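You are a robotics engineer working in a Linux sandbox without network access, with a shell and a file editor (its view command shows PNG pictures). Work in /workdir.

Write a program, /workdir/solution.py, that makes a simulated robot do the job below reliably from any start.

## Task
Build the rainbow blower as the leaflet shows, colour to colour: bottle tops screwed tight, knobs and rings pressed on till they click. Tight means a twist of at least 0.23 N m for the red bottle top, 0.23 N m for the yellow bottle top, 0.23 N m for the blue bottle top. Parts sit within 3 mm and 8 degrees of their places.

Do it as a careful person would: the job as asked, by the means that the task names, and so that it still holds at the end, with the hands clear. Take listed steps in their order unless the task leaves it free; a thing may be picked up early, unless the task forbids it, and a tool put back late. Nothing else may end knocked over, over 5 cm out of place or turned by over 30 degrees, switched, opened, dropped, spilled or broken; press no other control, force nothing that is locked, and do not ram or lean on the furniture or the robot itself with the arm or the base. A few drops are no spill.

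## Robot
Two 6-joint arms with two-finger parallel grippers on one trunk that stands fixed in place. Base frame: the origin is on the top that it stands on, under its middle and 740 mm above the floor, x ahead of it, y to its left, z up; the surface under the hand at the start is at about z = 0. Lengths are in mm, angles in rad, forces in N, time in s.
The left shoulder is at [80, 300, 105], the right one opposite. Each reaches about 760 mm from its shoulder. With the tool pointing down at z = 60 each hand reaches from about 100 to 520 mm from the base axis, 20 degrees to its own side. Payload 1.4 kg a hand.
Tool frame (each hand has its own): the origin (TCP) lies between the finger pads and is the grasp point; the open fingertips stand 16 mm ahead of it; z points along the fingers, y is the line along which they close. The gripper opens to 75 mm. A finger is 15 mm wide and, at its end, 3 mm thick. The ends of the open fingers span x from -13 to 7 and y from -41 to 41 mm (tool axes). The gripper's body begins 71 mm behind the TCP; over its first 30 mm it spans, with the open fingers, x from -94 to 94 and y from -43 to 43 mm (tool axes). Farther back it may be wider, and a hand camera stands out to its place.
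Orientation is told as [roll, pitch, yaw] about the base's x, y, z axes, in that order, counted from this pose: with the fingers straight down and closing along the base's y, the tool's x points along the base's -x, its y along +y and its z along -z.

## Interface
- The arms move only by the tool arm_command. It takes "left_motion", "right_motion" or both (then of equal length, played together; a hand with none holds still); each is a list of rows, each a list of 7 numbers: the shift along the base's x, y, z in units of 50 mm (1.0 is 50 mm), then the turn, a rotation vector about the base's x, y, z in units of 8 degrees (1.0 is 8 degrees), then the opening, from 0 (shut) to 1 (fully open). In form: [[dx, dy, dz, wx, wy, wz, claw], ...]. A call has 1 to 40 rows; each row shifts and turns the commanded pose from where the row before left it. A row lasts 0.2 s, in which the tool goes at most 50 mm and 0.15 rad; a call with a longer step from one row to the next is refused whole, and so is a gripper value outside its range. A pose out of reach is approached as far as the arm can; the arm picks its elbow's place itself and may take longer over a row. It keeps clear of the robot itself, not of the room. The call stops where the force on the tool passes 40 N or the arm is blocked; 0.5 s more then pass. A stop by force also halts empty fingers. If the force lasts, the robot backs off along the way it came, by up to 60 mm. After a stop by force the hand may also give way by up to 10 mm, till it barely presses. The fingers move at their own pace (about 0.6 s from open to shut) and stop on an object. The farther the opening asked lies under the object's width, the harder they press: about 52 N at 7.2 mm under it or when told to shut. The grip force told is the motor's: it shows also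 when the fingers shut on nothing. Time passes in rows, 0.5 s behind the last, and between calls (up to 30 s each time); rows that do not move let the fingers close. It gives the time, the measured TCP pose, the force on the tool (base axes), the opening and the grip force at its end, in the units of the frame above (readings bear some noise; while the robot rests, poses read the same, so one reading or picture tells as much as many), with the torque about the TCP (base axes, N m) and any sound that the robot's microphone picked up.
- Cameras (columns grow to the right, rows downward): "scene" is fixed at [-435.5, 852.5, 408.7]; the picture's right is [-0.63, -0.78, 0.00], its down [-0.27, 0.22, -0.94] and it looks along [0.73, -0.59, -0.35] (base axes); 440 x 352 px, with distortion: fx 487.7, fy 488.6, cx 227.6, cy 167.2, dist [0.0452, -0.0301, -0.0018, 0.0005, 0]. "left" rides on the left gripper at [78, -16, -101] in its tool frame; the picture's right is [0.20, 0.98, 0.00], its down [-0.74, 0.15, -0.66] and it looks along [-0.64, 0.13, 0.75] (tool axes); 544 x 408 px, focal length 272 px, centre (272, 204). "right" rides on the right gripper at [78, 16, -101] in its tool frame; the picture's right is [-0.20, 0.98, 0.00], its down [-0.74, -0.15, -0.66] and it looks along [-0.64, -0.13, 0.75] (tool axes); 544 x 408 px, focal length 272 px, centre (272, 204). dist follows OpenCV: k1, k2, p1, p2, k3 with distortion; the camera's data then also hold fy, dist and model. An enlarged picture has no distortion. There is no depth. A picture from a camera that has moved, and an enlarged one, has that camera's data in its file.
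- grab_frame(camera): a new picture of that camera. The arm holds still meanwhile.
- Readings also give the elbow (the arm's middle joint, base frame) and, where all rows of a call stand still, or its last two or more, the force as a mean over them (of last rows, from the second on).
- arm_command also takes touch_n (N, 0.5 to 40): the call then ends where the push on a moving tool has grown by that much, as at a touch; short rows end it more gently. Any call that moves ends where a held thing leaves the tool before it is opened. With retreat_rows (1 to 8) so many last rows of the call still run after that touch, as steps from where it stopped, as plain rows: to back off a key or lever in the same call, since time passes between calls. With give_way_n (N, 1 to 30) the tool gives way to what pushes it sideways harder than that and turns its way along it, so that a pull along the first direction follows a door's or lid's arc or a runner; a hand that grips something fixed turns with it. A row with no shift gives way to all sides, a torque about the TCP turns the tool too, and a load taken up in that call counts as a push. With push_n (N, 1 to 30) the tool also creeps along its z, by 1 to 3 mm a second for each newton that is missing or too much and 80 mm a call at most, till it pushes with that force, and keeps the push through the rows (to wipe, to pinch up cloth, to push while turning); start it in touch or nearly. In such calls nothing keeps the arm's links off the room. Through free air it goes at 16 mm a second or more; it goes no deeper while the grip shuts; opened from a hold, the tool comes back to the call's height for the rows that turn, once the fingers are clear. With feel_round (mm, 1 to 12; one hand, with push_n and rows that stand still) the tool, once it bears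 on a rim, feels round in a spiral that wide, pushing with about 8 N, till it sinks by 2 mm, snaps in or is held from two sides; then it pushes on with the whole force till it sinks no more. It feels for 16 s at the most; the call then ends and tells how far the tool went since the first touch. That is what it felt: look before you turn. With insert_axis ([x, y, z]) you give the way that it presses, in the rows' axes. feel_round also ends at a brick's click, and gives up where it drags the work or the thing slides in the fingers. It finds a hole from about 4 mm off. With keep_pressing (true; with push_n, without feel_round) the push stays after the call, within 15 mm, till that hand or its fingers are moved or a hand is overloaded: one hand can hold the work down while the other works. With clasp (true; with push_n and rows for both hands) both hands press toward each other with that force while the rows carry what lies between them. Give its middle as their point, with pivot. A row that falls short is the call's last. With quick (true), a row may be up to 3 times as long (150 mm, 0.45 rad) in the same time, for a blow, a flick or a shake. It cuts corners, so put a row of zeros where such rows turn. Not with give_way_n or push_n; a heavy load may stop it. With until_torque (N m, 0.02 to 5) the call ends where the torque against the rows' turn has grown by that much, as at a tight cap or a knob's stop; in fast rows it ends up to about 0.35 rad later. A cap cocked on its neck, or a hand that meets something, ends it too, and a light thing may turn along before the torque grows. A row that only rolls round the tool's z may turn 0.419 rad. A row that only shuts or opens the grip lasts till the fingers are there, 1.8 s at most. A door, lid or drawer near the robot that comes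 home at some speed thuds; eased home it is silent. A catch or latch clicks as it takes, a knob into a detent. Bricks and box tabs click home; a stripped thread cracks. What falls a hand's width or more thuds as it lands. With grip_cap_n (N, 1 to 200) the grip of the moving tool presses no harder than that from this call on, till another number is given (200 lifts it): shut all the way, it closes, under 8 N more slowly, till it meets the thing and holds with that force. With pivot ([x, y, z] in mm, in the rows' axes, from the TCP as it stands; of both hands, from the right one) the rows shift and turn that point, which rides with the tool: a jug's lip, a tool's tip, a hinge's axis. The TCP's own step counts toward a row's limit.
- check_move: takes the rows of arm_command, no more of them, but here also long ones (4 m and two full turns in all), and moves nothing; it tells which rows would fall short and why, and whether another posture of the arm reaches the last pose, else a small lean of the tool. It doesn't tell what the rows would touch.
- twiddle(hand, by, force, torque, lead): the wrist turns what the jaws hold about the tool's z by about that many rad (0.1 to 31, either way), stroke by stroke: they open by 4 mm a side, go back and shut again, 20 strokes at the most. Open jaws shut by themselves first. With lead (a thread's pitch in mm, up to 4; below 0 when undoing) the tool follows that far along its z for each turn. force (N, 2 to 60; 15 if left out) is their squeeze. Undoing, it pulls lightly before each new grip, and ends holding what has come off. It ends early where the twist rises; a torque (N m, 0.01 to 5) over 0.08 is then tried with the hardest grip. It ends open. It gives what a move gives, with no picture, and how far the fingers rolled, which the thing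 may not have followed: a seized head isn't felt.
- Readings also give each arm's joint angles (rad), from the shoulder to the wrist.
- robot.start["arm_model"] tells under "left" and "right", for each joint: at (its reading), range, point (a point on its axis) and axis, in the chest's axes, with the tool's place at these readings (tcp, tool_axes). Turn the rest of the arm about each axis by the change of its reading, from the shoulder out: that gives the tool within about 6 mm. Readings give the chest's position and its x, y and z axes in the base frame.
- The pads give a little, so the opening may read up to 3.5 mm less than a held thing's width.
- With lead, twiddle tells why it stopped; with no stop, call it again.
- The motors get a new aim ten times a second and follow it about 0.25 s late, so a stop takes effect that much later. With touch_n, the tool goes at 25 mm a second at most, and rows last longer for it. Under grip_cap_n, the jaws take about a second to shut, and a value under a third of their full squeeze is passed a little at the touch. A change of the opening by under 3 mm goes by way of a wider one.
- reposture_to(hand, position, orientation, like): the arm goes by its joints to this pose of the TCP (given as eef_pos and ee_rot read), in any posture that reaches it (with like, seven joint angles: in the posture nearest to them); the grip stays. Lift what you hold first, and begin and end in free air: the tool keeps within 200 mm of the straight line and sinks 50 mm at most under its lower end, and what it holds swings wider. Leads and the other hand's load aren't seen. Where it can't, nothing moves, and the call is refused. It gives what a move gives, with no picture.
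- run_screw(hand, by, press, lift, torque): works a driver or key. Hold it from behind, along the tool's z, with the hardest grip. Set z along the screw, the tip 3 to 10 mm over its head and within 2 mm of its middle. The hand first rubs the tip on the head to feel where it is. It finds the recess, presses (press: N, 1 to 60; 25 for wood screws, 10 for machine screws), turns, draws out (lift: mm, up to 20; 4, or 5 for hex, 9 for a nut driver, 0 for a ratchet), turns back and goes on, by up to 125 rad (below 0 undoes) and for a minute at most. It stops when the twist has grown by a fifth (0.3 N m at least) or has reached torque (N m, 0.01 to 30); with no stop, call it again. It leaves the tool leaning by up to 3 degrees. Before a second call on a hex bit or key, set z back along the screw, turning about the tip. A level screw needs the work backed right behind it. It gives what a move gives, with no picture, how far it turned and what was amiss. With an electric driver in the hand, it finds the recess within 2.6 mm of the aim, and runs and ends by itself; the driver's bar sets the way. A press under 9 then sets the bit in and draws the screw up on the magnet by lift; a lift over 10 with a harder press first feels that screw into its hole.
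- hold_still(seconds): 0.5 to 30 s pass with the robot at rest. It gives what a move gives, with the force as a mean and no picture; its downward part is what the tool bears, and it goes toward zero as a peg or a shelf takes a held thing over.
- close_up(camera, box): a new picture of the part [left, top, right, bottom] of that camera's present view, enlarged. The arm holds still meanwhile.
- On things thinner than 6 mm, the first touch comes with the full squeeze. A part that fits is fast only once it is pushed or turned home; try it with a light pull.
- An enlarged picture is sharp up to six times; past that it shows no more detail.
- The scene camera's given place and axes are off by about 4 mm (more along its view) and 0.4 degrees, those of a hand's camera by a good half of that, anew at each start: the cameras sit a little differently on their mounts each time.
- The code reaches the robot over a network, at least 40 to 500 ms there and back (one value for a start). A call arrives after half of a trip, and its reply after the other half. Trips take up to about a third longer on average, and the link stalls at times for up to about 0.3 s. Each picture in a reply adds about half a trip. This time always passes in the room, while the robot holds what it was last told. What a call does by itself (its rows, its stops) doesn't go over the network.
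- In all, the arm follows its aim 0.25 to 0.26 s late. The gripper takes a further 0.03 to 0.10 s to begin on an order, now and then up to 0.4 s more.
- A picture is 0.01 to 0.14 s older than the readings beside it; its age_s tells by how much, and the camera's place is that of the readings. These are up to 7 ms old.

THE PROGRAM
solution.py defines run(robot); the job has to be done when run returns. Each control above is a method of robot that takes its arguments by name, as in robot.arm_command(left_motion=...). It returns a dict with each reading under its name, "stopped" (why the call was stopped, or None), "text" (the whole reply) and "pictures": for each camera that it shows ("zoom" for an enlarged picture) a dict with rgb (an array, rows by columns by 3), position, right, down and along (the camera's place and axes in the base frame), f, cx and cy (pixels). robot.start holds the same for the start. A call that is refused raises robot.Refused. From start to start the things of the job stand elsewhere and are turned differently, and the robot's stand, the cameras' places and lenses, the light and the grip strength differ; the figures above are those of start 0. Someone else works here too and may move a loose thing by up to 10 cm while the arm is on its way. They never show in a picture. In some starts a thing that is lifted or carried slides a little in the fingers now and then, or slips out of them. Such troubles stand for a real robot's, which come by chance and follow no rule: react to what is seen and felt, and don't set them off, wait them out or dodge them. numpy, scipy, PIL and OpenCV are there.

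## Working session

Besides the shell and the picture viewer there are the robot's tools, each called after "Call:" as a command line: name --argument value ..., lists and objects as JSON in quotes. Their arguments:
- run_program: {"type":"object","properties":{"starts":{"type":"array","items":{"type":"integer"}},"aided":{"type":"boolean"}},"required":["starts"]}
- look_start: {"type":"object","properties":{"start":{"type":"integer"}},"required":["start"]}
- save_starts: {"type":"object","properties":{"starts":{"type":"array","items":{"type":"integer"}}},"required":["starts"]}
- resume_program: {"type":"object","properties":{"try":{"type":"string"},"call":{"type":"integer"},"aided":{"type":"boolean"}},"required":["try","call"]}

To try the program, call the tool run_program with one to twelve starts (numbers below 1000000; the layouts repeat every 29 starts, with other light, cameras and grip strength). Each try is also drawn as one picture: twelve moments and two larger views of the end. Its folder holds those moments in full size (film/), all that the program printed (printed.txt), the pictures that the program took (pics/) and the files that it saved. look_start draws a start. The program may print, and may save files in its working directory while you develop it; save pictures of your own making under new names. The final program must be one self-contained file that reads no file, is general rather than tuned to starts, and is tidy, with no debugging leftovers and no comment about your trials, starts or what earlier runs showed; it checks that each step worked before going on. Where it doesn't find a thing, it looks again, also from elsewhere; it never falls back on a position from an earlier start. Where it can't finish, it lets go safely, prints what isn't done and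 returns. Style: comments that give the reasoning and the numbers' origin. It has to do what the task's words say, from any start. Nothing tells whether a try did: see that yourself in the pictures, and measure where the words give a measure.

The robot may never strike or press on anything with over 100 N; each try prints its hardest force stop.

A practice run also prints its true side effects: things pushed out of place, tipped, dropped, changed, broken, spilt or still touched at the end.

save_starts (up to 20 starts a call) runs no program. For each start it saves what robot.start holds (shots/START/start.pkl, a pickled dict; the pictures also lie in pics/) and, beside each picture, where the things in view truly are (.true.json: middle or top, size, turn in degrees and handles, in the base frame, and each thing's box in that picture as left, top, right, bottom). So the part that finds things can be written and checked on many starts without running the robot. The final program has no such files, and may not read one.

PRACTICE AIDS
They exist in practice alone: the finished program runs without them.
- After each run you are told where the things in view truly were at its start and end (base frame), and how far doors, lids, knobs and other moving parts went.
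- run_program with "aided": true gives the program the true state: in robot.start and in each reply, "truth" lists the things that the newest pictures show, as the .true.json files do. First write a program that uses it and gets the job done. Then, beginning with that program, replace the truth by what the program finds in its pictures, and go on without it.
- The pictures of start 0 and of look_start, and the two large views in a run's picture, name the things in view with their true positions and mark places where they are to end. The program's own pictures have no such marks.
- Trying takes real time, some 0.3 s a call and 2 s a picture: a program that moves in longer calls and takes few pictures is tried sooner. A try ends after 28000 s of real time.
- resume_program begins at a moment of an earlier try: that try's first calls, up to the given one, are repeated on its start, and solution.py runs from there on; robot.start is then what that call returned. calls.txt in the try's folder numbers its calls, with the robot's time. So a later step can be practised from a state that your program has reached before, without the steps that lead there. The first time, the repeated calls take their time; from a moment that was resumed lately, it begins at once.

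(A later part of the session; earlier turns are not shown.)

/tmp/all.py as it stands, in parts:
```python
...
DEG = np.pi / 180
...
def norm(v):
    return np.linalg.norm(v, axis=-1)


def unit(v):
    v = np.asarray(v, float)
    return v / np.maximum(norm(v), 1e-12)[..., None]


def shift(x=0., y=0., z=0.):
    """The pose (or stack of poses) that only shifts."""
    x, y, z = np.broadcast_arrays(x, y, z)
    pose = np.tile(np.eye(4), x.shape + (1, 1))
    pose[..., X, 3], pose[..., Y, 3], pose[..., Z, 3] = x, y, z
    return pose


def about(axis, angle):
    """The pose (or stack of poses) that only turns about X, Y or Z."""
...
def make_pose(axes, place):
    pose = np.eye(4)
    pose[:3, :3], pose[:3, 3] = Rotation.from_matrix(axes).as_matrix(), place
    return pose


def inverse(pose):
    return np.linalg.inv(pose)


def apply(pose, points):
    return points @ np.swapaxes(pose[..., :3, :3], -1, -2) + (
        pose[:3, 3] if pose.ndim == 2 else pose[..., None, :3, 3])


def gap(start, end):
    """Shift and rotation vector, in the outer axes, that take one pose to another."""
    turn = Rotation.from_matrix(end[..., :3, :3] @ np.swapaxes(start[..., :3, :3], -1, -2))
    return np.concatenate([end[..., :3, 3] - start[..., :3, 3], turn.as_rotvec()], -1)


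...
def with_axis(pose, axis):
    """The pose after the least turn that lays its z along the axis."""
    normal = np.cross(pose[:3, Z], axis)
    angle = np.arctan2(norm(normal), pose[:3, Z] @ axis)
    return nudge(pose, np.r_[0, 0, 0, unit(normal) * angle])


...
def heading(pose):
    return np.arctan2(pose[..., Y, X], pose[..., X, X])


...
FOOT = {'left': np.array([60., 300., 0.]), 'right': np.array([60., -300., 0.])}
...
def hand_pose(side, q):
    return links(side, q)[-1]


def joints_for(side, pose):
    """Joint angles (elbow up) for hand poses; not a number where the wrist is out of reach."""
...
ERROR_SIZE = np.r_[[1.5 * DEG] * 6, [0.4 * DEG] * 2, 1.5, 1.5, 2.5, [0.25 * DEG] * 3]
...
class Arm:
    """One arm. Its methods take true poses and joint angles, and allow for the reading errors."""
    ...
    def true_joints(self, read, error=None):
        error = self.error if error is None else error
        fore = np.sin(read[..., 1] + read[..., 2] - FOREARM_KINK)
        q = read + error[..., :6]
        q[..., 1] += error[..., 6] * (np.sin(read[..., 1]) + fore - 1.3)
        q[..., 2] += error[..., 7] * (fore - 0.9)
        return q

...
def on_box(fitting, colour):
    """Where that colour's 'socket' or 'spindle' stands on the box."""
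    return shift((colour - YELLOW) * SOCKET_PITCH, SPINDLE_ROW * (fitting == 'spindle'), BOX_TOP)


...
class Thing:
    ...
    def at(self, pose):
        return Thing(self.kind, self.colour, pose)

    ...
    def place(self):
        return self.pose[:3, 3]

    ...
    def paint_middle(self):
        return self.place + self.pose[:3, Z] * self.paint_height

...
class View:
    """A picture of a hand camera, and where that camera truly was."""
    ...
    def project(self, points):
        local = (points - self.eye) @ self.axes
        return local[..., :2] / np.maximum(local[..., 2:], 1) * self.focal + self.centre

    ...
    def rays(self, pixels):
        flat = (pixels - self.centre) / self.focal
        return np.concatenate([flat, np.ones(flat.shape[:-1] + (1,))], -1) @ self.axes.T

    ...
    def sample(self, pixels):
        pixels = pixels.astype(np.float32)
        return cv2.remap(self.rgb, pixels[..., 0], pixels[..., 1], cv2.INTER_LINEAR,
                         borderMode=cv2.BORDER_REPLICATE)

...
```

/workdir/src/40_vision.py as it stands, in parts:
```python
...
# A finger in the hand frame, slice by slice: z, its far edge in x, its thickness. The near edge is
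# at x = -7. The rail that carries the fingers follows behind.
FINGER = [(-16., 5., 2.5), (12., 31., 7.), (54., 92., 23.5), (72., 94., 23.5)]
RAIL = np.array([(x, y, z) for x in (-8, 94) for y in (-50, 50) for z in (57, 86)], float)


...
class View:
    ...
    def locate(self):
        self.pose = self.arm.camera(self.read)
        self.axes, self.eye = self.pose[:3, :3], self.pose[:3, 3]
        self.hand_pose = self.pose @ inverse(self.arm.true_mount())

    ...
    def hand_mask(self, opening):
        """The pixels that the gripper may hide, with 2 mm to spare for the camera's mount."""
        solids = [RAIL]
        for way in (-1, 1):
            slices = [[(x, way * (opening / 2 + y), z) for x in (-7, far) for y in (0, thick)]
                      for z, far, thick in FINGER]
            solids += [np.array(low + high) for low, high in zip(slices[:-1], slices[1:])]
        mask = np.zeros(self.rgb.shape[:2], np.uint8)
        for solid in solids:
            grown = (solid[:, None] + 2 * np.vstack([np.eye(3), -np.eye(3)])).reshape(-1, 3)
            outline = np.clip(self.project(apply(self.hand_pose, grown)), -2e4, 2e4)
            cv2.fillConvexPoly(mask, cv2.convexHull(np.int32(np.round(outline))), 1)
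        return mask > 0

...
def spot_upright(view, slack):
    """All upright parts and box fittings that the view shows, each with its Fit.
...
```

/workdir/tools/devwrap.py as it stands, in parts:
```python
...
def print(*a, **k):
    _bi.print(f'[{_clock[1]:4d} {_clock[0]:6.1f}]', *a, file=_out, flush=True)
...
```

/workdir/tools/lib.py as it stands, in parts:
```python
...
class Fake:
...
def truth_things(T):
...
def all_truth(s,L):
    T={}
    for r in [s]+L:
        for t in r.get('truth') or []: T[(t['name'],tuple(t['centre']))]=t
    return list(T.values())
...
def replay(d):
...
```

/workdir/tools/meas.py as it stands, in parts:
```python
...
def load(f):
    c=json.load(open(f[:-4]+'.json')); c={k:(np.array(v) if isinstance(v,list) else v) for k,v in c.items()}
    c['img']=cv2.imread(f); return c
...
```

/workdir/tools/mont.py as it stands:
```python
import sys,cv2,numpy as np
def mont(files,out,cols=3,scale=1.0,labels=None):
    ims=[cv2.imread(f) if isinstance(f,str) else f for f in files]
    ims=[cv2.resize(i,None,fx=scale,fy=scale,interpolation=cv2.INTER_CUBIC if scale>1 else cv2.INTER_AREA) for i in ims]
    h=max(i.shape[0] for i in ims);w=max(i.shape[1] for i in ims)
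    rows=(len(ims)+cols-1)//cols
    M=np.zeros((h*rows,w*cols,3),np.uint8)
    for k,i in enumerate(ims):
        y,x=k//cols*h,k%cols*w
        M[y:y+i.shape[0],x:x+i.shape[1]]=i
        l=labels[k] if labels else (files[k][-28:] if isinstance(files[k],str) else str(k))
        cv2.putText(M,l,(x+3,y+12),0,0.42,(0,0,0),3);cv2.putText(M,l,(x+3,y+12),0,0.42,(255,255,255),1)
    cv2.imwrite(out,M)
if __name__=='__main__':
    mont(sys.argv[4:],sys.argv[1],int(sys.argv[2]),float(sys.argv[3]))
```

View /workdir/view/a.png

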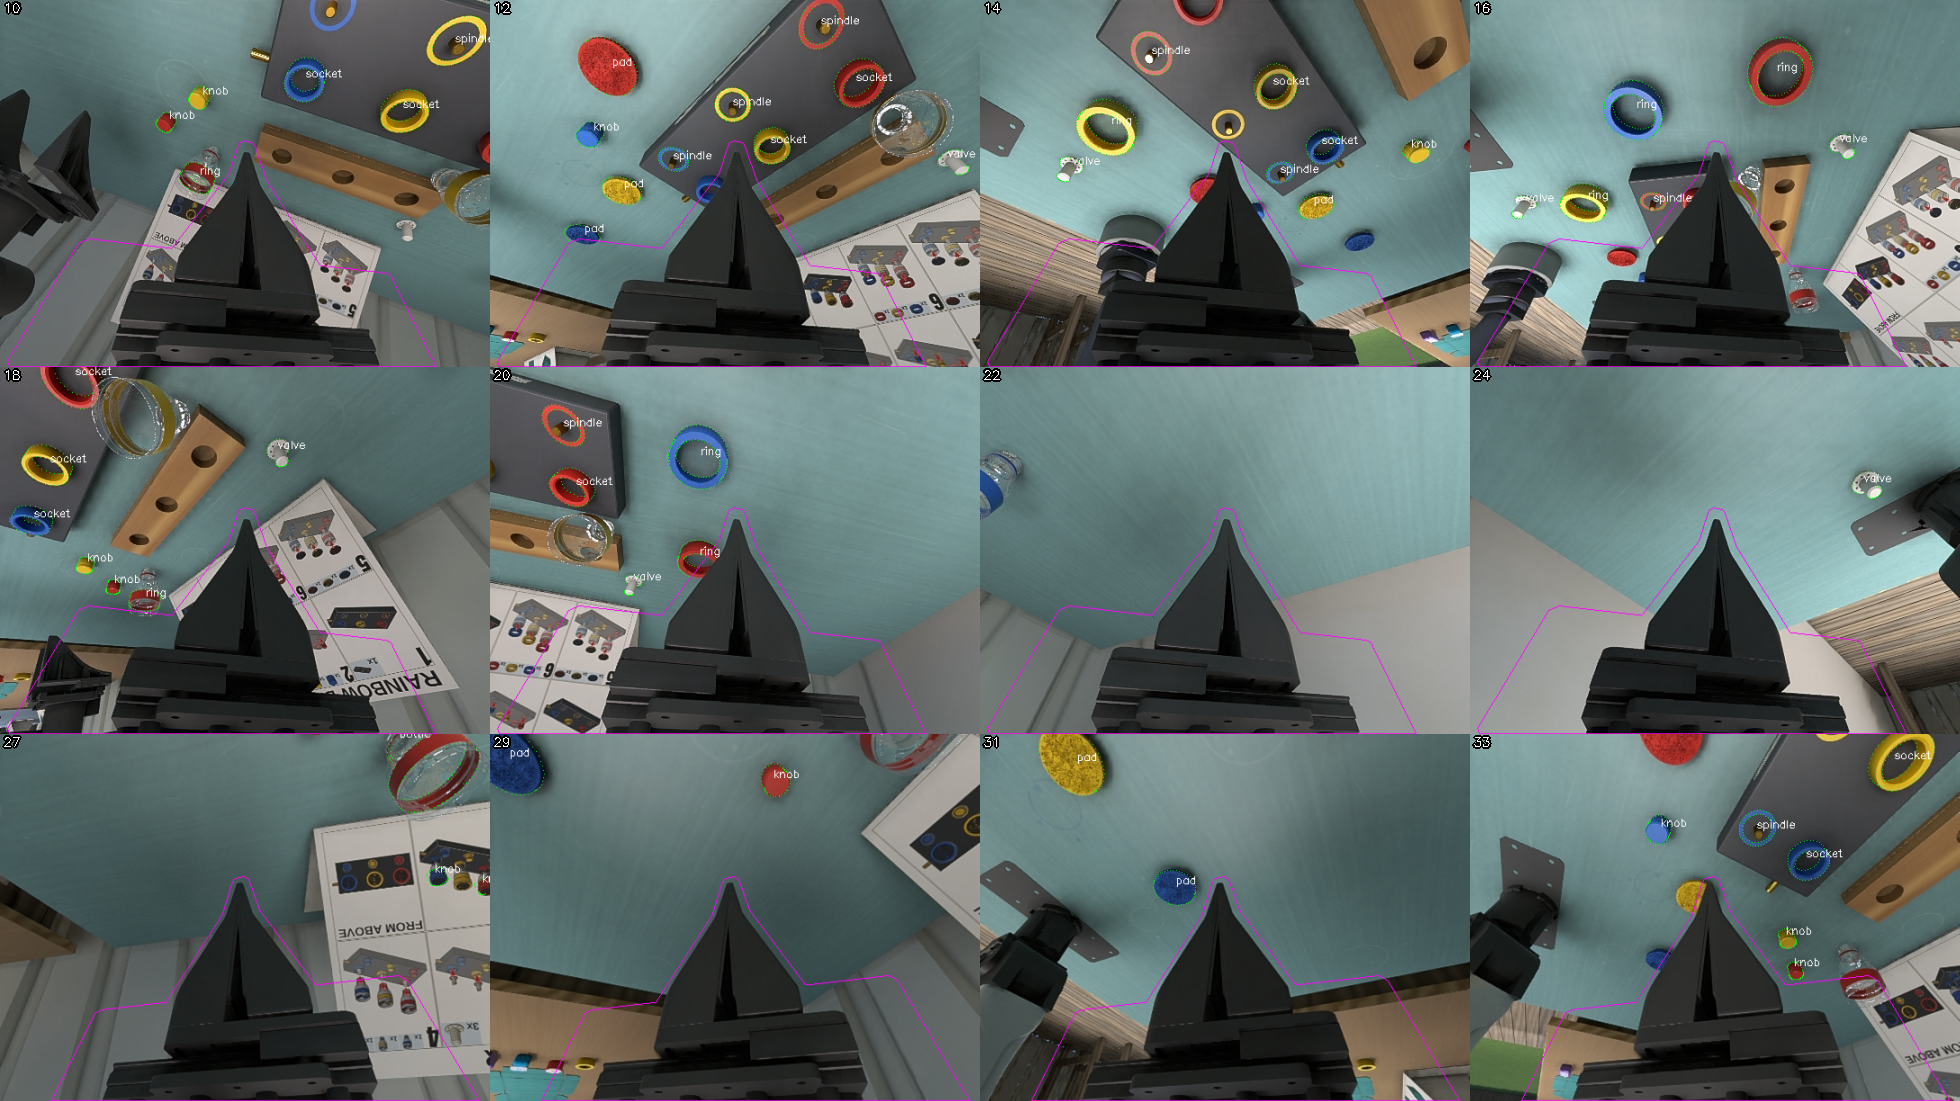

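```bash
cd /workdir; python3 - <<'E'
import re
p='src/40_vision.py';s=open(p).read()
s=s.replace("""# at x = -7. The rail that carries the fingers follows behind.
""","""# at x = -7.
""").replace("""RAIL = np.array([(x, y, z) for x in (-8, 94) for y in (-50, 50) for z in (57, 86)], float)
""","").replace("""        solids = [RAIL]
""","""        rail = max(40, opening / 2 + 23)
        solids = [np.array([(x, y, z) for x in (-6, 94) for y in (-rail, rail) for z in (68, 86)])]
""")
open(p,'w').write(s)
E
cat > src/50_world.py <<'E'
# ---------------------------------------------------------------------------------------------
# The map, and the arms' reading errors
# ---------------------------------------------------------------------------------------------

# From one pose to the next a joint's play (most in the first and last) changes its error by:
JOINT_PLAY = np.array([0.17, 0.08, 0.08, 0.1, 0.1, 0.2]) * DEG
KINDS = ('knob', 'valve', 'bottle', 'pad', 'ring')           # in the leaflet's order


class Mark:
    """Something that stood upright and still through several views: x, y, z and heading."""

    def __init__(self, thing):
        self.state = np.r_[thing.place[:2], 0., heading(thing.pose)]
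        self.height_doubt = 5. if thing.kind == 'bottle' else 0.2     # it may stand in the holder

    @property
    def pose(self):
        return shift(*self.state[:3]) @ about(Z, self.state[3])


def add_sighting(view, mark, thing, fit, offset=np.eye(4)):
    """Keeps a fitted pose in the camera's frame, where later corrections don't change it."""
    turn = np.kron(np.eye(2), view.axes)
    doubt = np.linalg.inv(turn.T @ fit.certainty @ turn + np.diag([1e-4] * 3 + [1.] * 3))
    doubt += np.diag([0.3, 0.3, 0.6, 0.1 * DEG, 0.1 * DEG, 0.1 * DEG]) ** 2     # the shapes' own error
    view.sightings.append((mark, offset, inverse(view.pose) @ thing.pose,
                           np.linalg.cholesky(np.linalg.inv(doubt)).T))


def calibrate(arms, views, tolerances=(4, 4)):
    """Finds the reading errors and the marks' places with which all sightings agree best.

    tolerances: for each round, how many mm a sighting may be off and still count half."""
    views = [view for view in views if view.sightings]
    marks = list({id(s[0]): s[0] for view in views for s in view.sightings}.values())
    size = len(ERROR_SIZE)
    first = {id(item): size * i for i, item in enumerate(arms)}
    first.update({id(mark): size * len(arms) + 4 * i for i, mark in enumerate(marks)})
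    prior = 1 / np.concatenate([ERROR_SIZE] * len(arms) + [[1e3, 1e3, m.height_doubt, 10] for m in marks]) ** 2
    trials = np.vstack([np.zeros(size), np.diag(ERROR_SIZE) / 100])
    for tolerance in tolerances:
        matrix = np.diag(prior)
        vector = -prior * np.concatenate([arm.error for arm in arms] + [m.state * [0, 0, 1, 0] for m in marks])
        for view in views:
            cameras = view.arm.camera(np.tile(view.read, (size + 1, 1)), view.arm.error + trials)
            camera, sway = cameras[0], gap(cameras[0], cameras[1:]).T / (ERROR_SIZE / 100)
            turn = np.kron(np.eye(2), camera[:3, :3])
            slopes, misses, plays = [], [], []
            for mark, offset, local, root in view.sightings:
                seen, due = camera @ local, mark.pose @ offset
                miss, way = gap(seen, due), seen[:3, 3] - camera[:3, 3]
                whiten = root @ turn.T / np.hypot(1, norm(np.cross(miss[:3], unit(way))) / tolerance) ** 2
                lever = np.eye(6)
                lever[:3, 3:] = np.cross(way, np.eye(3))
                slope = np.zeros((6, len(prior)))
                a, m = first[id(view.arm)], first[id(mark)]
                slope[:, a:a + size] = lever @ sway
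                slope[:3, m:m + 3] = -np.eye(3)
                slope[:, m + 3] = -np.r_[np.cross([0, 0, 1], due[:3, 3] - mark.state[:3]), 0, 0, 1]
                slopes.append(whiten @ slope)
                misses.append(whiten @ miss)
                plays.append(whiten @ lever @ sway[:, :6] * JOINT_PLAY)
            slope, play = np.vstack(slopes), np.vstack(plays)
            weighted = np.linalg.solve(np.eye(len(play)) + play @ play.T, slope).T
            matrix += weighted @ slope
            vector += weighted @ np.concatenate(misses)
        step = np.linalg.solve(matrix, vector)
        for arm in arms:
            arm.error = arm.error + step[first[id(arm)]:][:size]
        for mark in marks:
            mark.state = mark.state + step[first[id(mark)]:][:4]


def groups(spots, radius):
    """Sorts (view, thing, fit) entries into groups that lie together, the best attested first."""
    def worth(group):
        return sum(fit.support ** 3 * min(fit.count, 60) for _, _, fit in group)
    spots, result = list(spots), []
    while spots:
        group = max(([s for s in spots if norm((s[1].place - seed[1].place)[:2]) < radius]
                     for seed in spots), key=worth)
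        spots = [s for s in spots if s not in group]
        result.append(group)
    return result


def middle_of(group):
    return np.median([thing.place for _, thing, _ in group], axis=0)


def box_through(places, radius):
    """The box pose that suits most of the fittings found, {(fitting, colour): place}, or None."""
    model = np.array([on_box(*key)[:2, 3] for key in places])
    seen = np.array([place[:2] for place in places.values()])
    best, most = None, 2.
    for i in range(len(seen)):
        for j in range(i):
            (a, b), (c, d) = seen[i] - seen[j], model[i] - model[j]
            pose = about(Z, np.arctan2(b, a) - np.arctan2(d, c))
            pose[:2, 3] = (seen[i] + seen[j] - pose[:2, :2] @ (model[i] + model[j])) / 2
            votes = (1 / (1 + (norm(model @ pose[:2, :2].T + pose[:2, 3] - seen) / radius) ** 4)).sum()
            if votes > most:
                best, most = pose, votes
    return best


E
cat > /tmp/t.py <<'E'
exec(open('/workdir/tools/lib.py').read())
import time
def survey(A,V):
    for slack,radius,tol in ((30,45,(30,15,8,4)),(6,14,(4,4))):
        spots={}
        for v in V:
            v.sightings=[]
            for t,f in spot_upright(v,slack): spots.setdefault((t.kind,t.colour),[]).append((v,t,f))
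        G={k:groups(s,radius)[:3 if k[0]=='valve' else 1] for k,s in spots.items()}
        box=Thing('box',None,box_through({k:middle_of(g[0]) for k,g in G.items() if k[0] not in KINDS},radius/2));box.mark=Mark(box)
        parts=[]
        for k,gs in G.items():
            for g in gs:
                if k[0] in KINDS:
                    p=Thing(*k,shift(*middle_of(g)));p.mark=Mark(p);p.n=len(g);parts.append(p)
                    for v,t,f in g: add_sighting(v,p.mark,t,f)
                else:
                    for v,t,f in g: add_sighting(v,box.mark,t.at(with_axis(box.pose@on_box(*k),t.pose[:3,2])@np.eye(4)) if 0 else t.at(make_pose(t.pose[:3,:3]@about(Z,heading(box.pose)-heading(t.pose))[:3,:3],t.place)),f,on_box(*k))
        calibrate(list(A.values()),V,tol)
        for v in V: v.locate()
    for p in parts+[box]: p.pose=p.mark.pose
    return box,parts
out={}
for st in sys.argv[1:]:
    s,L,A,V=replay('/workdir/runs/011_start'+st);t=time.time()
    box,parts=survey(A,V);T=truth_things(all_truth(s,L))
    print('start',st,round(time.time()-t,1))
    for a in A.values(): print(a.side,np.r_[a.error[:8]/DEG,a.error[8:11],a.error[11:]/DEG])
    o=[]
    for t in T:
        c=[p for p in parts+[box] if (p.kind,p.colour)==(t.kind,t.colour)]
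        if not c: o.append(f'{t} MISSING');continue
        p=min(c,key=lambda p:norm(p.place-t.place));o.append(f"{t.kind[:3]}{t.colour} {getattr(p,'n',0)} {np.round(p.place-t.place).astype(int).tolist()}")
    print('; '.join(o))
    pickle.dump({k:a.error for k,a in A.items()},open(f'/tmp/cal{st}.pkl','wb'))
E
python3 /tmp/t.py 0 2 4 7 8 & python3 /tmp/t.py 10 12 15 21 3 > /tmp/o2; wait; cat /tmp/o2
```

```text
start 0 8.9
left [ 1.24 -0.42  1.16  1.66  2.35  0.13  0.25 -0.11  1.09  1.21 -0.55 -0.12  0.   -0.09]
right [ 1.55  0.74 -0.26 -1.82  1.83  1.54  0.7   0.05 -0.89  1.    4.06 -0.24 -0.06 -0.03]
boxNone 0 [-9, 11, 0]; val3 4 [-18, 6, 0]; pad0 6 [3, 7, 0]; val3 1 [-25, 8, 0]; pad1 9 [4, 13, 0]; val3 5 [-20, 14, 0]; pad2 5 [-11, 19, 0]; kno0 3 [-1, 5, 0]; red bottle top MISSING; rin0 4 [-17, 12, 0]; kno1 10 [1, 10, 0]; yellow bottle top MISSING; rin1 2 [-22, 5, 0]; kno2 4 [-2, 2, 0]; bot2 9 [-1, 16, -1]; rin2 4 [-20, 18, 0]
start 2 8.8
left [ 2.24 -0.19  1.23  2.38 -1.1   1.61  0.47 -0.13  0.2   0.47 -1.04 -0.16  0.03 -0.05]
right [ 1.08  0.13  0.1  -0.99  1.58  0.84  0.92 -0.01 -1.22 -1.3  -2.67 -0.22 -0.1  -0.04]
boxNone 0 [-14, 7, 0]; val3 8 [-14, 3, 0]; pad0 6 [1, 3, 0]; val3 6 [-11, 2, 0]; pad1 3 [-4, 0, 0]; pad2 8 [-2, 8, 0]; kno0 5 [-8, 0, 0]; bot0 8 [-9, 13, -1]; rin0 2 [-28, 8, 0]; kno1 11 [-4, 11, 0]; bot1 4 [-5, 6, 0]; rin1 3 [-26, 14, 0]; kno2 10 [-7, 13, 0]; bot2 3 [-19, 13, -1]; val3 5 [-24, 9, 0]; rin2 3 [-20, 3, 0]
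start 4 9.7
left [-2.13  0.93 -1.57 -1.24  0.43 -0.58  0.67  0.09  1.39 -0.81 -1.28 -0.    0.11  0.01]
right [-2.03 -0.01  0.1   1.78  0.06  0.77  0.37 -0.07 -1.45 -1.57 -6.92 -0.13 -0.15 -0.06]
boxNone 0 [-1, -10, 0]; val3 7 [8, -8, 0]; pad0 5 [-6, -5, 0]; val3 3 [14, -8, 0]; pad1 8 [-9, -6, 0]; val3 9 [7, -11, 0]; pad2 6 [-10, -13, 0]; kno0 6 [-2, -7, 0]; bot0 4 [1, -14, -1]; rin0 6 [10, -12, 0]; kno1 5 [-13, -9, 0]; yellow bottle top MISSING; rin1 4 [3, -1, 0]; kno2 8 [-7, -16, 0]; bot2 7 [4, -15, -1]; rin2 5 [7, -2, 0]
start 7 8.1
left [-0.63 -0.11 -0.23  1.7   0.73 -3.08  0.27  0.04  0.79  0.88  0.31 -0.2  -0.09 -0.03]
right [-1.19 -0.77  1.84  2.23  1.16 -0.43  0.36 -0.1  -0.24 -0.79 -3.74 -0.08  0.13  0.14]
boxNone 0 [-15, -4, 0]; pad0 5 [-18, -6, 0]; val3 10 [-9, -2, 0]; pad1 4 [-19, -8, 0]; val3 8 [-7, -2, 0]; pad2 2 [-18, -12, 0]; kno0 4 [-20, -4, 0]; red bottle top MISSING; rin0 8 [-7, -3, 0]; kno1 4 [-22, -7, 0]; bot1 1 [-18, -7, 0]; kno2 1 [-24, -4, 0]; bot2 2 [-14, -2, 2]; rin2 10 [-10, -6, 0]; val3 5 [-11, 5, 0]; rin1 5 [-13, -1, 0]
start 8 9.6
left [-2.48 -0.02 -0.86 -2.6  -0.43  3.47  0.65 -0.   -0.13 -2.52 -3.05  0.08  0.11 -0.01]
right [-2.56 -0.46  1.37  2.   -1.15  0.37  0.5  -0.07  1.   -0.43 -2.34 -0.16  0.21  0.08]
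boxNone 0 [3, -15, 0]; val3 3 [17, -4, 0]; pad0 3 [-1, -7, 0]; val3 3 [6, -3, 0]; pad1 6 [-8, -12, 0]; val3 8 [11, -23, 0]; pad2 6 [-16, -12, 0]; kno0 9 [-10, -22, 0]; bot0 7 [-5, -23, 0]; rin0 5 [15, -19, 0]; kno1 9 [-7, -19, 0]; yellow bottle top MISSING; rin1 4 [6, -6, 0]; kno2 4 [-5, -9, 0]; bot2 3 [19, -23, 2]; rin2 5 [13, -11, 0]
start 10 9.9
left [-2.93 -0.06 -0.12 -1.09  0.14 -1.85  0.49  0.1   1.64 -0.15  1.12 -0.14  0.05 -0.01]
right [-3.86 -0.67  2.91  4.35  1.4  -0.63  0.61 -0.26 -2.88  0.53 -3.19 -0.02 -0.16  0.11]
boxNone 0 [-17, -6, 0]; val3 6 [-5, -19, 0]; pad0 5 [-36, -20, 0]; val3 4 [-6, 1, 0]; pad1 3 [-39, -13, 0]; val3 7 [2, -5, 0]; pad2 6 [-31, -14, 0]; kno0 7 [-24, -25, 0]; bot0 4 [-8, -18, 0]; rin0 3 [9, -9, 0]; kno1 9 [-27, -21, 0]; bot1 1 [-21, -24, 0]; rin1 8 [-2, -15, 0]; kno2 3 [-38, -4, 0]; bot2 8 [-1, -23, 0]; rin2 6 [-3, -7, 0]
start 12 8.9
left [-1.48  1.04 -1.5   3.29 -0.12 -0.67  0.12  0.11  0.19  0.06 -4.76 -0.13 -0.    0.01]
right [-0.94 -0.25  2.07  4.13 -1.78  1.09  0.23 -0.26 -0.16  0.4  -6.26 -0.16 -0.19 -0.2 ]
boxNone 0 [-21, -8, 0]; val3 4 [-16, 0, 0]; val3 8 [-15, -14, 0]; pad1 6 [-22, -17, 0]; val3 6 [-18, -8, 0]; pad2 5 [-24, -12, 0]; kno0 7 [-24, -8, 0]; bot0 6 [-9, -13, 1]; rin0 3 [-7, -4, 0]; kno1 6 [-27, -11, 0]; yellow bottle top MISSING; rin1 8 [-14, -7, 0]; kno2 10 [-15, -10, 0]; bot2 6 [-19, -16, 0]; rin2 6 [-11, -5, 0]; pad0 4 [-28, -10, 0]
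start 15 8.3
left [-1.95  0.03 -1.68 -1.56  2.81 -0.86 -0.37 -0.   -2.14 -0.2  -1.73  0.33 -0.01  0.19]
right [-0.04  1.22 -1.01  0.05 -0.95  3.    0.27  0.08  0.18  1.25  2.13 -0.07 -0.02 -0.13]
boxNone 0 [8, -2, 0]; val3 5 [11, -1, 0]; pad0 7 [3, -4, 0]; val3 4 [14, -4, 0]; pad1 9 [6, -6, 0]; val3 4 [9, 2, 0]; pad2 4 [3, -2, 0]; red bottle top MISSING; rin0 4 [13, -1, 0]; kno1 5 [3, -2, 0]; yellow bottle top MISSING; rin1 2 [9, 8, 0]; kno2 6 [4, -4, 0]; bot2 3 [15, -7, 4]; rin2 6 [12, 2, 0]; kno0 5 [2, -5, 0]
start 21 8.7
left [-1.1   0.04  0.31  2.38  1.69  1.09  0.5  -0.1  -1.15  1.06 -2.38  0.02  0.08  0.12]
right [ 0.33  0.36  0.26  3.29 -3.05 -0.78  0.52 -0.05  0.21 -0.09 -4.34 -0.19 -0.15 -0.12]
boxNone 0 [-13, -1, 0]; val3 5 [-12, 0, 0]; pad0 9 [-13, -4, 0]; val3 4 [-10, -2, 0]; pad1 6 [-14, -5, 0]; val3 3 [-11, -1, 0]; pad2 5 [-15, -3, 0]; kno0 7 [-15, -3, 0]; red bottle top MISSING; rin0 2 [-10, 0, 0]; kno1 9 [-12, -4, 0]; yellow bottle top MISSING; rin1 3 [-11, -2, 0]; kno2 3 [-17, -3, 0]; bot2 7 [-11, -3, 0]; rin2 4 [-12, 1, 0]
start 3 9.9
left [-2.17  1.01 -1.4  -0.82  1.96  1.81  0.47  0.15 -2.02  0.33  2.06 -0.09 -0.09  0.01]
right [-1.7  -0.31  1.09  2.02 -0.78  0.64  0.18 -0.14  0.74  1.55 -0.35 -0.01 -0.01 -0.09]
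boxNone 0 [-6, -11, 0]; val3 9 [4, -14, 0]; pad0 6 [-16, -6, 0]; val3 6 [3, -4, 0]; pad1 6 [-15, -12, 0]; val3 7 [6, -3, 0]; pad2 4 [-19, -8, 0]; red bottle top MISSING; rin0 8 [2, -10, 0]; kno1 3 [-17, -20, 0]; bot1 1 [-15, -15, 0]; rin1 4 [-4, -3, 0]; kno2 4 [-20, -12, 0]; bot2 6 [-6, -17, 0]; rin2 6 [8, -9, 0]; kno0 2 [-23, -4, 0]
```

```bash
cd /workdir; cat > /tmp/t2.py <<'E'
exec(open('/workdir/tools/lib.py').read())
from scipy.optimize import least_squares
for st in sys.argv[1:]:
    s,L,A,V=replay('/workdir/runs/011_start'+st);T=truth_things(all_truth(s,L))
    cal=pickle.load(open(f'/tmp/cal{st}.pkl','rb'))
    box=[t for t in T if t.kind=='box'][0]
    T+=[Thing(k,c,box.pose@on_box(k,c)) for k in('socket','spindle') for c in range(3)]
    for side,a in A.items():
        a.error=cal[side];obs=[]
        for v in V:
            if v.arm is not a: continue
            v.locate()
            for t,f in spot_upright(v,8):
                c=[p for p in T if (p.kind,p.colour)==(t.kind,t.colour) and norm(p.place-t.place)<50]
                if c and f.support>.7: obs.append((v.read,apply(inverse(v.pose),t.paint_middle[None])[0],min(c,key=lambda p:norm(p.place-t.place)).paint_middle))
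        Q,C,W=map(np.array,zip(*obs))
        pickle.dump((Q,C,W),open(f'/tmp/obs{st}{side}.pkl','wb'))
        def res(x,full):
            B=shift(*FOOT[side])@shift(*x[14:17])@about(X,x[17])@about(Y,x[18])@shift(*-FOOT[side]) if full else np.eye(4)
            P=B@a.camera(Q,x[:14]);d=apply(inverse(P),W[:,None])[:,0]
            e=(unit(d)-unit(C))*norm(d)[:,None]
            return np.r_[e.ravel()/.7,(norm(d)-norm(C))/6,x/np.r_[ERROR_SIZE,10,10,10,.02,.02]]
        for full in (0,1):
            r=least_squares(res,np.zeros(19),args=(full,),loss='soft_l1',x_scale=np.r_[ERROR_SIZE,10,10,10,.02,.02]);x=r.x
            print(st,side[0],len(Q),'rms %.2f'%(np.sqrt((r.fun[:3*len(Q)]**2).mean()*1.5)*.7),np.r_[x[:8]/DEG,x[8:11]].round(1),np.r_[x[14:17],x[17:]/DEG].round(1))
E
python3 /tmp/t2.py 0 4 8 & python3 /tmp/t2.py 10 12 21 > /tmp/o2; wait; cat /tmp/o2
```

```text
0 l 54 rms 3.93 [ 0.1  1.5  0.4  0.2  1.6 -0.7  0.   0.3  0.4  1.9 -4.9] [0. 0. 0. 0. 0.]
0 l 54 rms 0.55 [-0.8  0.1 -0.3  3.1  2.3  0.2  0.3 -0.1  0.5  4.1 -1.7] [ 13.8  -1.8 -10.6  -0.3  -0.7]
0 r 32 rms 1.07 [ 0.5 -0.5  1.6 -2.1  1.8  0.9  1.5 -0.1 -1.   1.2  5.4] [0. 0. 0. 0. 0.]
0 r 32 rms 0.51 [-0.2  1.3 -0.7 -1.4  2.2  1.3  0.3 -0.1 -0.9  1.5  6. ] [-5.6 -2.4 -2.6  0.  -1. ]
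4 l 52 rms 1.48 [-1.2 -0.8  1.  -1.8  0.5  0.3  1.3 -0.2  1.2 -0.8 -1.2] [0. 0. 0. 0. 0.]
4 l 52 rms 0.40 [-0.1  0.7 -0.7 -1.4 -0.2 -0.5  0.3 -0.1  1.3  0.1 -1.2] [-6.7  1.1 -3.3  0.2 -0.9]
4 r 62 rms 3.35 [ -1.3   2.   -0.6   0.9   0.5   1.6  -0.6   0.1  -2.    3.5 -11.9] [0. 0. 0. 0. 0.]
4 r 62 rms 0.51 [-0.4  0.9 -0.8  2.8  0.4  0.9  0.4 -0.1 -0.9  1.2 -8.1] [11.5  2.6 -9.9  0.3 -1.4]
8 l 58 rms 3.24 [-0.8 -2.6  3.6 -4.  -0.5  4.4  2.3 -0.4 -0.8 -1.2 -4.8] [0. 0. 0. 0. 0.]
8 l 58 rms 0.48 [ 0.2  0.4 -0.7 -2.7 -0.9  3.6  0.4 -0.1 -0.4 -0.9 -3.9] [-12.7   3.2  -3.1   0.   -0.6]
8 r 47 rms 3.48 [-0.8  2.4 -0.6  1.5 -1.3  0.9 -0.4  0.2  0.3  5.5 -6.8] [0. 0. 0. 0. 0.]
8 r 47 rms 0.56 [ 0.1  0.3 -0.6  3.7 -0.7  0.4  0.4 -0.1  2.1  1.  -2.5] [ 15.5   1.  -10.1  -0.   -0.7]
10 l 43 rms 1.07 [-0.5  0.   0.2 -0.9 -0.2 -1.2  0.7  0.1  0.8  0.1  1.8] [0. 0. 0. 0. 0.]
10 l 43 rms 0.49 [ 0.1  0.6 -0.2 -1.1 -0.4 -1.6  0.4 -0.1  1.6  0.8  1.2] [-3.8 -0.8 -2.1  0.3 -0.9]
10 r 53 rms 8.79 [ -0.8   2.9   0.9   1.8  -0.4  -0.4  -2.2   0.8  -4.1   0.3 -11.3] [0. 0. 0. 0. 0.]
10 r 53 rms 0.87 [-0.3  1.2 -2.   8.6  1.6 -0.7  0.1 -0.1 -1.9  2.9 -2.8] [ 31.6  -2.7 -20.8   0.8  -1.3]
12 l 46 rms 3.23 [ 0.8  2.  -1.9  2.9  0.2 -1.1  0.6  0.2  0.9  2.1 -3.5] [0. 0. 0. 0. 0.]
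12 l 46 rms 0.44 [ 0.5  0.5 -1.   3.9 -0.6 -1.   0.6 -0.2  0.1  1.4 -4.2] [13.5 -0.7 -9.5  0.1 -1.1]
12 r 66 rms 7.53 [ -0.4   4.1  -1.7   3.   -2.1   1.3  -1.8   4.1  -0.1   5.3 -13.1] [0. 0. 0. 0. 0.]
12 r 66 rms 0.67 [ 0.3  0.  -1.2  7.3 -1.6  1.1  0.4 -0.1  0.1  3.8 -8.4] [ 26.1   5.  -18.9  -0.2  -0.3]
21 l 48 rms 3.66 [ 1.1  2.8 -1.4  1.9  0.8 -0.6  0.3  0.3 -0.3  0.8 -4.2] [0. 0. 0. 0. 0.]
21 l 48 rms 0.51 [-0.6  0.6 -1.2  3.9  1.4  0.9  0.2 -0.1 -1.5  3.6 -3.9] [ 13.5   0.2 -11.2   0.   -0.7]
21 r 38 rms 4.42 [-0.3  3.2 -2.4  3.5 -3.5 -0.1  0.1  0.2 -1.4  4.8 -4.1] [0. 0. 0. 0. 0.]
21 r 38 rms 0.56 [ 0.4  0.4 -1.   5.  -2.5 -0.7  0.2 -0.1  0.2  3.6 -5.1] [ 18.3   1.8 -13.7  -0.4  -1. ]
```

```bash
cd /workdir; cat > /tmp/t3.py <<'E'
exec(open('/workdir/tools/lib.py').read())
from scipy.optimize import least_squares
for st in sys.argv[1:]:
    s=pickle.load(open(f'/workdir/runs/011_start{st}/start.pkl','rb'))
    for side in FOOT:
        a=Arm(Fake(s),side);Q,C,W=pickle.load(open(f'/tmp/obs{st}{side}.pkl','rb'))
        S=np.r_[np.array([1,1,1,4,2,2,.5,.5])*DEG,2,2,4,[.25*DEG]*3,30,30,30,.02,.02,.02,.01,.01,.03]
        def BB(x): return shift(*FOOT[side])@shift(*x[14:17])@about(X,x[17])@about(Y,x[18])@shift(*-FOOT[side])
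        def res(x,full):
            P=BB(x)@a.camera(Q,x[:14]);d=apply(inverse(P),W[:,None])[:,0]
            u=C[:,:2]/C[:,2:]
            if full: u=u*(1+x[19]+x[22]*(u**2).sum(1,keepdims=True))+x[20:22]
            e=(unit(d)-unit(np.c_[u,np.ones(len(u))]))*norm(d)[:,None]
            return np.r_[e.ravel()/.5,x/S]
        for full in (0,1):
            r=least_squares(res,np.zeros(23),args=(full,),loss='soft_l1',x_scale=S);x=r.x
            sd=np.sqrt(np.diag(np.linalg.inv(r.jac.T@r.jac)))
            q0=joints_for(side,shift(398,FOOT[side][1],120));g=gap(hand_pose(side,q0),BB(x)@hand_pose(side,a.true_joints(q0,x[:14])))
            print(st,side[0],'rms %.2f'%(np.sqrt((r.fun[:3*len(Q)]**2).mean()*1.5)*.5),np.r_[x[:8]/DEG,x[8:11]].round(1),np.r_[x[17:19]/DEG].round(1),'home',np.r_[g[:3],g[3:]/DEG].round(1),(x[19:]*100).round(1) if full else '')
print(np.r_[sd[:8]/DEG,sd[8:11]].round(1),sd[19:]*100)
E
python3 /tmp/t3.py 0 4 8 10 12 21
```

```text
0 l rms 0.54 [-0.8  0.1  0.2  2.7  2.3  0.2  0.3 -0.1  0.6  5.4 -3.1] [-0.3 -0.7] home [ 0.2  0.8 -5.9  2.   2.3 -0.6] 
0 l rms 0.53 [-0.8  0.1  0.2  2.7  2.3  0.2  0.4 -0.1  0.7  5.1 -3.6] [-0.3 -0.7] home [ 0.2  0.8 -5.4  2.   2.3 -0.6] [-0.3 -0.1 -0.4  0.2]
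0 r rms 0.49 [-0.2  1.3 -0.  -1.9  2.2  1.3  0.5 -0.2 -1.   2.8  5. ] [ 0.1 -1.1] home [ 0.7  2.1 -4.7  2.3 -1.7  1.2] 
0 r rms 0.43 [-0.2  1.3  0.2 -2.1  2.2  1.4  0.5 -0.1 -0.1  2.   5.3] [ 0.1 -1. ] home [ 0.6  1.9 -4.9  2.2 -1.7  1.2] [-0.1 -0.4  0.4  0.4]
4 l rms 0.38 [-0.1  0.6 -0.1 -2.1 -0.2 -0.5  0.4 -0.2  1.4  1.4 -2.6] [ 0.2 -0.9] home [ 0.5 -0.3 -2.6  0.  -2.3 -0.7] 
4 l rms 0.36 [-0.1  0.6  0.2 -2.3 -0.2 -0.5  0.4 -0.2  1.   1.6 -2.1] [ 0.2 -0.9] home [ 0.5 -0.4 -3.4  0.1 -2.3 -0.7] [0.2 0.2 0.2 0.3]
4 r rms 0.50 [-0.4  0.9 -0.3  2.3  0.4  0.9  0.5 -0.2 -0.9  2.4 -9.4] [ 0.3 -1.5] home [ 0.2  0.  -3.6  0.7  1.5  0.4] 
4 r rms 0.48 [ -0.4   1.   -0.3   2.3   0.4   0.8   0.4  -0.2  -0.6   2.5 -11.5] [ 0.4 -1.5] home [ 0.3  0.  -3.8  0.8  1.5  0.5] [-0.6 -0.2 -0.5 -0. ]
8 l rms 0.47 [ 0.2  0.3 -0.1 -3.2 -0.9  3.6  0.5 -0.2 -0.5  0.1 -5.1] [ 0.1 -0.6] home [ 0.1 -1.1 -2.9 -1.  -3.5  3.8] 
8 l rms 0.47 [ 0.2  0.3 -0.2 -3.1 -0.9  3.6  0.5 -0.2 -0.6  0.2 -4.6] [ 0.1 -0.6] home [ 0.1 -1.1 -2.9 -0.9 -3.5  3.8] [ 0.3  0.1  0.1 -0.2]
8 r rms 0.55 [ 0.1  0.3 -0.2  3.4 -0.7  0.4  0.4 -0.2  2.4  2.2 -3.7] [ 0.  -0.8] home [ 0.5 -0.7 -4.5 -0.7  2.7  0.5] 
8 r rms 0.54 [ 0.1  0.3 -0.2  3.4 -0.7  0.4  0.4 -0.2  2.   1.8 -5.2] [ 0.  -0.8] home [ 0.7 -0.7 -4.6 -0.7  2.8  0.5] [-0.6  0.2  0.2 -0. ]
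10 l rms 0.48 [ 0.1  0.6  0.3 -1.6 -0.3 -1.6  0.5 -0.2  1.8  1.4  0.8] [ 0.2 -0.9] home [-0.3 -0.8 -1.8 -0.1 -1.5 -1.5] 
10 l rms 0.44 [ 0.1  0.5  0.6 -1.8 -0.3 -1.6  0.6 -0.1  0.9  1.3  2.6] [ 0.3 -0.9] home [-0.5 -0.9 -2.3  0.  -1.5 -1.5] [0.6 0.4 0.4 0.1]
10 r rms 0.87 [-0.2  1.2 -1.4  8.1  1.5 -0.8  0.2 -0.1 -2.   4.7 -4.7] [ 0.8 -1.4] home [ 0.8 -0.9 -7.   2.4  6.5 -1.1] 
10 r rms 0.84 [-0.2  1.2 -1.5  8.2  1.5 -0.8  0.1 -0.1 -1.2  4.2 -6. ] [ 0.9 -1.5] home [ 0.8 -0.9 -6.7  2.4  6.5 -1. ] [-0.7 -0.4  0.   0.4]
12 l rms 0.42 [ 0.5  0.4 -0.3  3.3 -0.6 -1.1  0.6 -0.4 -0.   2.7 -5.7] [ 0.1 -1.1] home [-1.1  0.5 -1.7 -0.6  2.3 -0.6] 
12 l rms 0.38 [ 0.5  0.4 -0.4  3.3 -0.7 -1.1  0.6 -0.3 -0.7  2.6 -7.8] [ 0.1 -1.1] home [-1.2  0.6 -1.7 -0.6  2.3 -0.6] [-0.7  0.4 -0.3 -0. ]
12 r rms 0.66 [  0.3  -0.1  -0.4   6.7  -1.6   1.2   0.6  -0.1   0.2   5.6 -10.4] [-0.2 -0.3] home [-0.6  1.7 -9.1 -1.7  6.   1.6] 
12 r rms 0.61 [  0.3  -0.1  -0.3   6.6  -1.6   1.2   0.6  -0.1   0.8   5.  -11. ] [-0.1 -0.3] home [-0.6  1.5 -9.4 -1.7  6.   1.6] [-0.4 -0.3  0.6  0.1]
21 l rms 0.48 [-0.6  0.5 -0.3  3.1  1.4  1.   0.2 -0.1 -1.7  6.3 -6.7] [-0.  -0.7] home [ 0.2  0.  -6.7  1.5  2.6  0.3] 
21 l rms 0.48 [-0.6  0.5 -0.3  3.1  1.4  0.9  0.2 -0.1 -1.8  6.5 -7.4] [-0.  -0.8] home [ 0.2  0.1 -6.8  1.4  2.6  0.3] [-0.1  0.1 -0.2 -0.2]
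21 r rms 0.52 [ 0.4  0.3  0.1  4.1 -2.5 -0.7  0.3 -0.1  0.3  6.5 -8.2] [-0.3 -1. ] home [-1.  -1.9 -6.8 -2.9  3.4 -0.2] 
21 r rms 0.49 [ 0.4  0.3 -0.1  4.2 -2.5 -0.7  0.3 -0.1 -0.4  6.7 -8.5] [-0.3 -1.1] home [-0.8 -2.  -7.6 -2.8  3.4 -0.2] [ 0.3  0.3  0.4 -0.5]
[0.1 0.3 0.9 0.7 0.1 0.3 0.2 0.5 0.9 1.8 2.5] [0.55 0.29 0.42 0.29]
```

```bash
cd /workdir; cat > /tmp/t4.py <<'E'
exec(open('/workdir/tools/lib.py').read())
ims=[];R=[]
for st in range(22):
    s=pickle.load(open(f'/workdir/shots/{st}/start.pkl','rb'))
    for side in FOOT:
        a=Arm(Fake(s),side);v=View(a,s['pictures'][side]);row=[];ok=True
        for way in (-1,1):
            tip=np.array([-7,way*38.7,-16.]);u=v.project(apply(v.hand_pose,np.array([tip,tip+[0,way*2,20]])))
            up=unit(u[0]-u[1]);ac=np.array([-up[1],up[0]])
            g=np.stack(np.meshgrid(np.arange(-20,20,.25),np.arange(20,-25,-.25)),-1)
            px=u[0]+g[...,:1]*ac+g[...,1:]*up;im=v.sample(px)[...,1]
            bg=np.median(im[:20]);lo=np.percentile(im[-30:],10)
            dark=np.uint8(im<(bg+lo)/2);n,l=cv2.connectedComponents(dark);k=np.bincount(l[-1][l[-1]>0]).argmax() if l[-1].any() else 1
            m=l==k;w=m.sum(1);i=np.argmax(w>=10);c=np.where(m[i+8])[0].mean() if m[i+8].any() else 0
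            ok&=(i>8)&(w[i+30]<70)&(bg>1.7*lo)
            row.append(u[0]+(c/4-20)*ac+(20-i/4)*up)
            if st<6:
                o=np.uint8(np.clip(v.sample(px)[...,::-1],0,255));cv2.circle(o,(int(c),i),2,(0,0,255),-1);ims.append(o)
        if ok:
            A=np.zeros((3,3));b=np.zeros(3)
            for way,u in zip((-1,1),row):
                d=unit(v.rays(u)@v.hand_pose[:3,:3]);c=a.mount[:3,3]-[0,way*38.7,0];N=np.eye(3)-np.outer(d,d);A+=N;b+=N@c
            x=np.linalg.solve(A,b);R.append(x);print(st,side,x.round(1),a.opening,end=' | ')
R=np.array(R);print('\n',len(R),R.mean(0),R.std(0),((R-R.mean(0))@a.mount[:3,:3]).std(0))
mont(ims,'/workdir/view/a.png',12,.9,labels=['']*len(ims))
E
python3 /tmp/t4.py
```

```text
0 right [ -8.3   1.6 -11.8] 74.7 | 1 left [ -3.1   0.1 -19.8] 75.3 | 2 left [  5.4  -4.2 -33.9] 74.9 | 2 right [ -2.6  -0.  -17.7] 74.8 | 3 left [ -8.5   0.7 -12.1] 74.9 | 3 right [ -5.9  -1.1 -16.1] 75.1 | 4 right [  0.2   1.2 -22.4] 75.1 | 5 left [ -6.    1.7 -14.4] 74.9 | 6 left [ -5.4  -0.3 -17.5] 75.2 | 6 right [ -5.9   4.  -15. ] 74.8 | 7 left [ -7.1  -0.7 -16.5] 75.3 | 7 right [ -2.7  -1.2 -17.5] 74.8 | 8 left [ -0.9   0.6 -17.1] 75.0 | 8 right [ -4.3  -1.  -17.2] 75.3 | 9 left [ -5.5  -3.6 -12.3] 75.0 | 9 right [  4.4   1.  -21.4] 75.0 | 10 left [ -6.1  -1.8 -14.7] 75.1 | 11 right [ -7.5  -0.2 -17.1] 74.9 | 12 left [ -3.4   0.6 -21. ] 75.0 | 12 right [ -1.8  -0.4 -18.7] 74.8 | 13 left [ -6.2  -0.7 -17.7] 75.1 | 13 right [ -1.7   0.5 -21.3] 75.1 | 14 left [-10.1  -1.3 -11.5] 75.2 | 15 left [ -3.2   1.8 -20.5] 75.1 | 15 right [ -6.8  -0.1 -13.9] 74.8 | 16 right [ -5.4   0.9 -18.8] 75.0 | 18 left [ -6.1  -1.5 -12.1] 75.2 | 18 right [ -5.6  -0.1 -17.1] 75.2 | Traceback (most recent call last):
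  File "/tmp/t4.py", line 14, in <module>
    m=l==k;w=m.sum(1);i=np.argmax(w>=10);c=np.where(m[i+8])[0].mean() if m[i+8].any() else 0
                                                                         ~^^^^^
IndexError: index 186 is out of bounds for axis 0 with size 180
```

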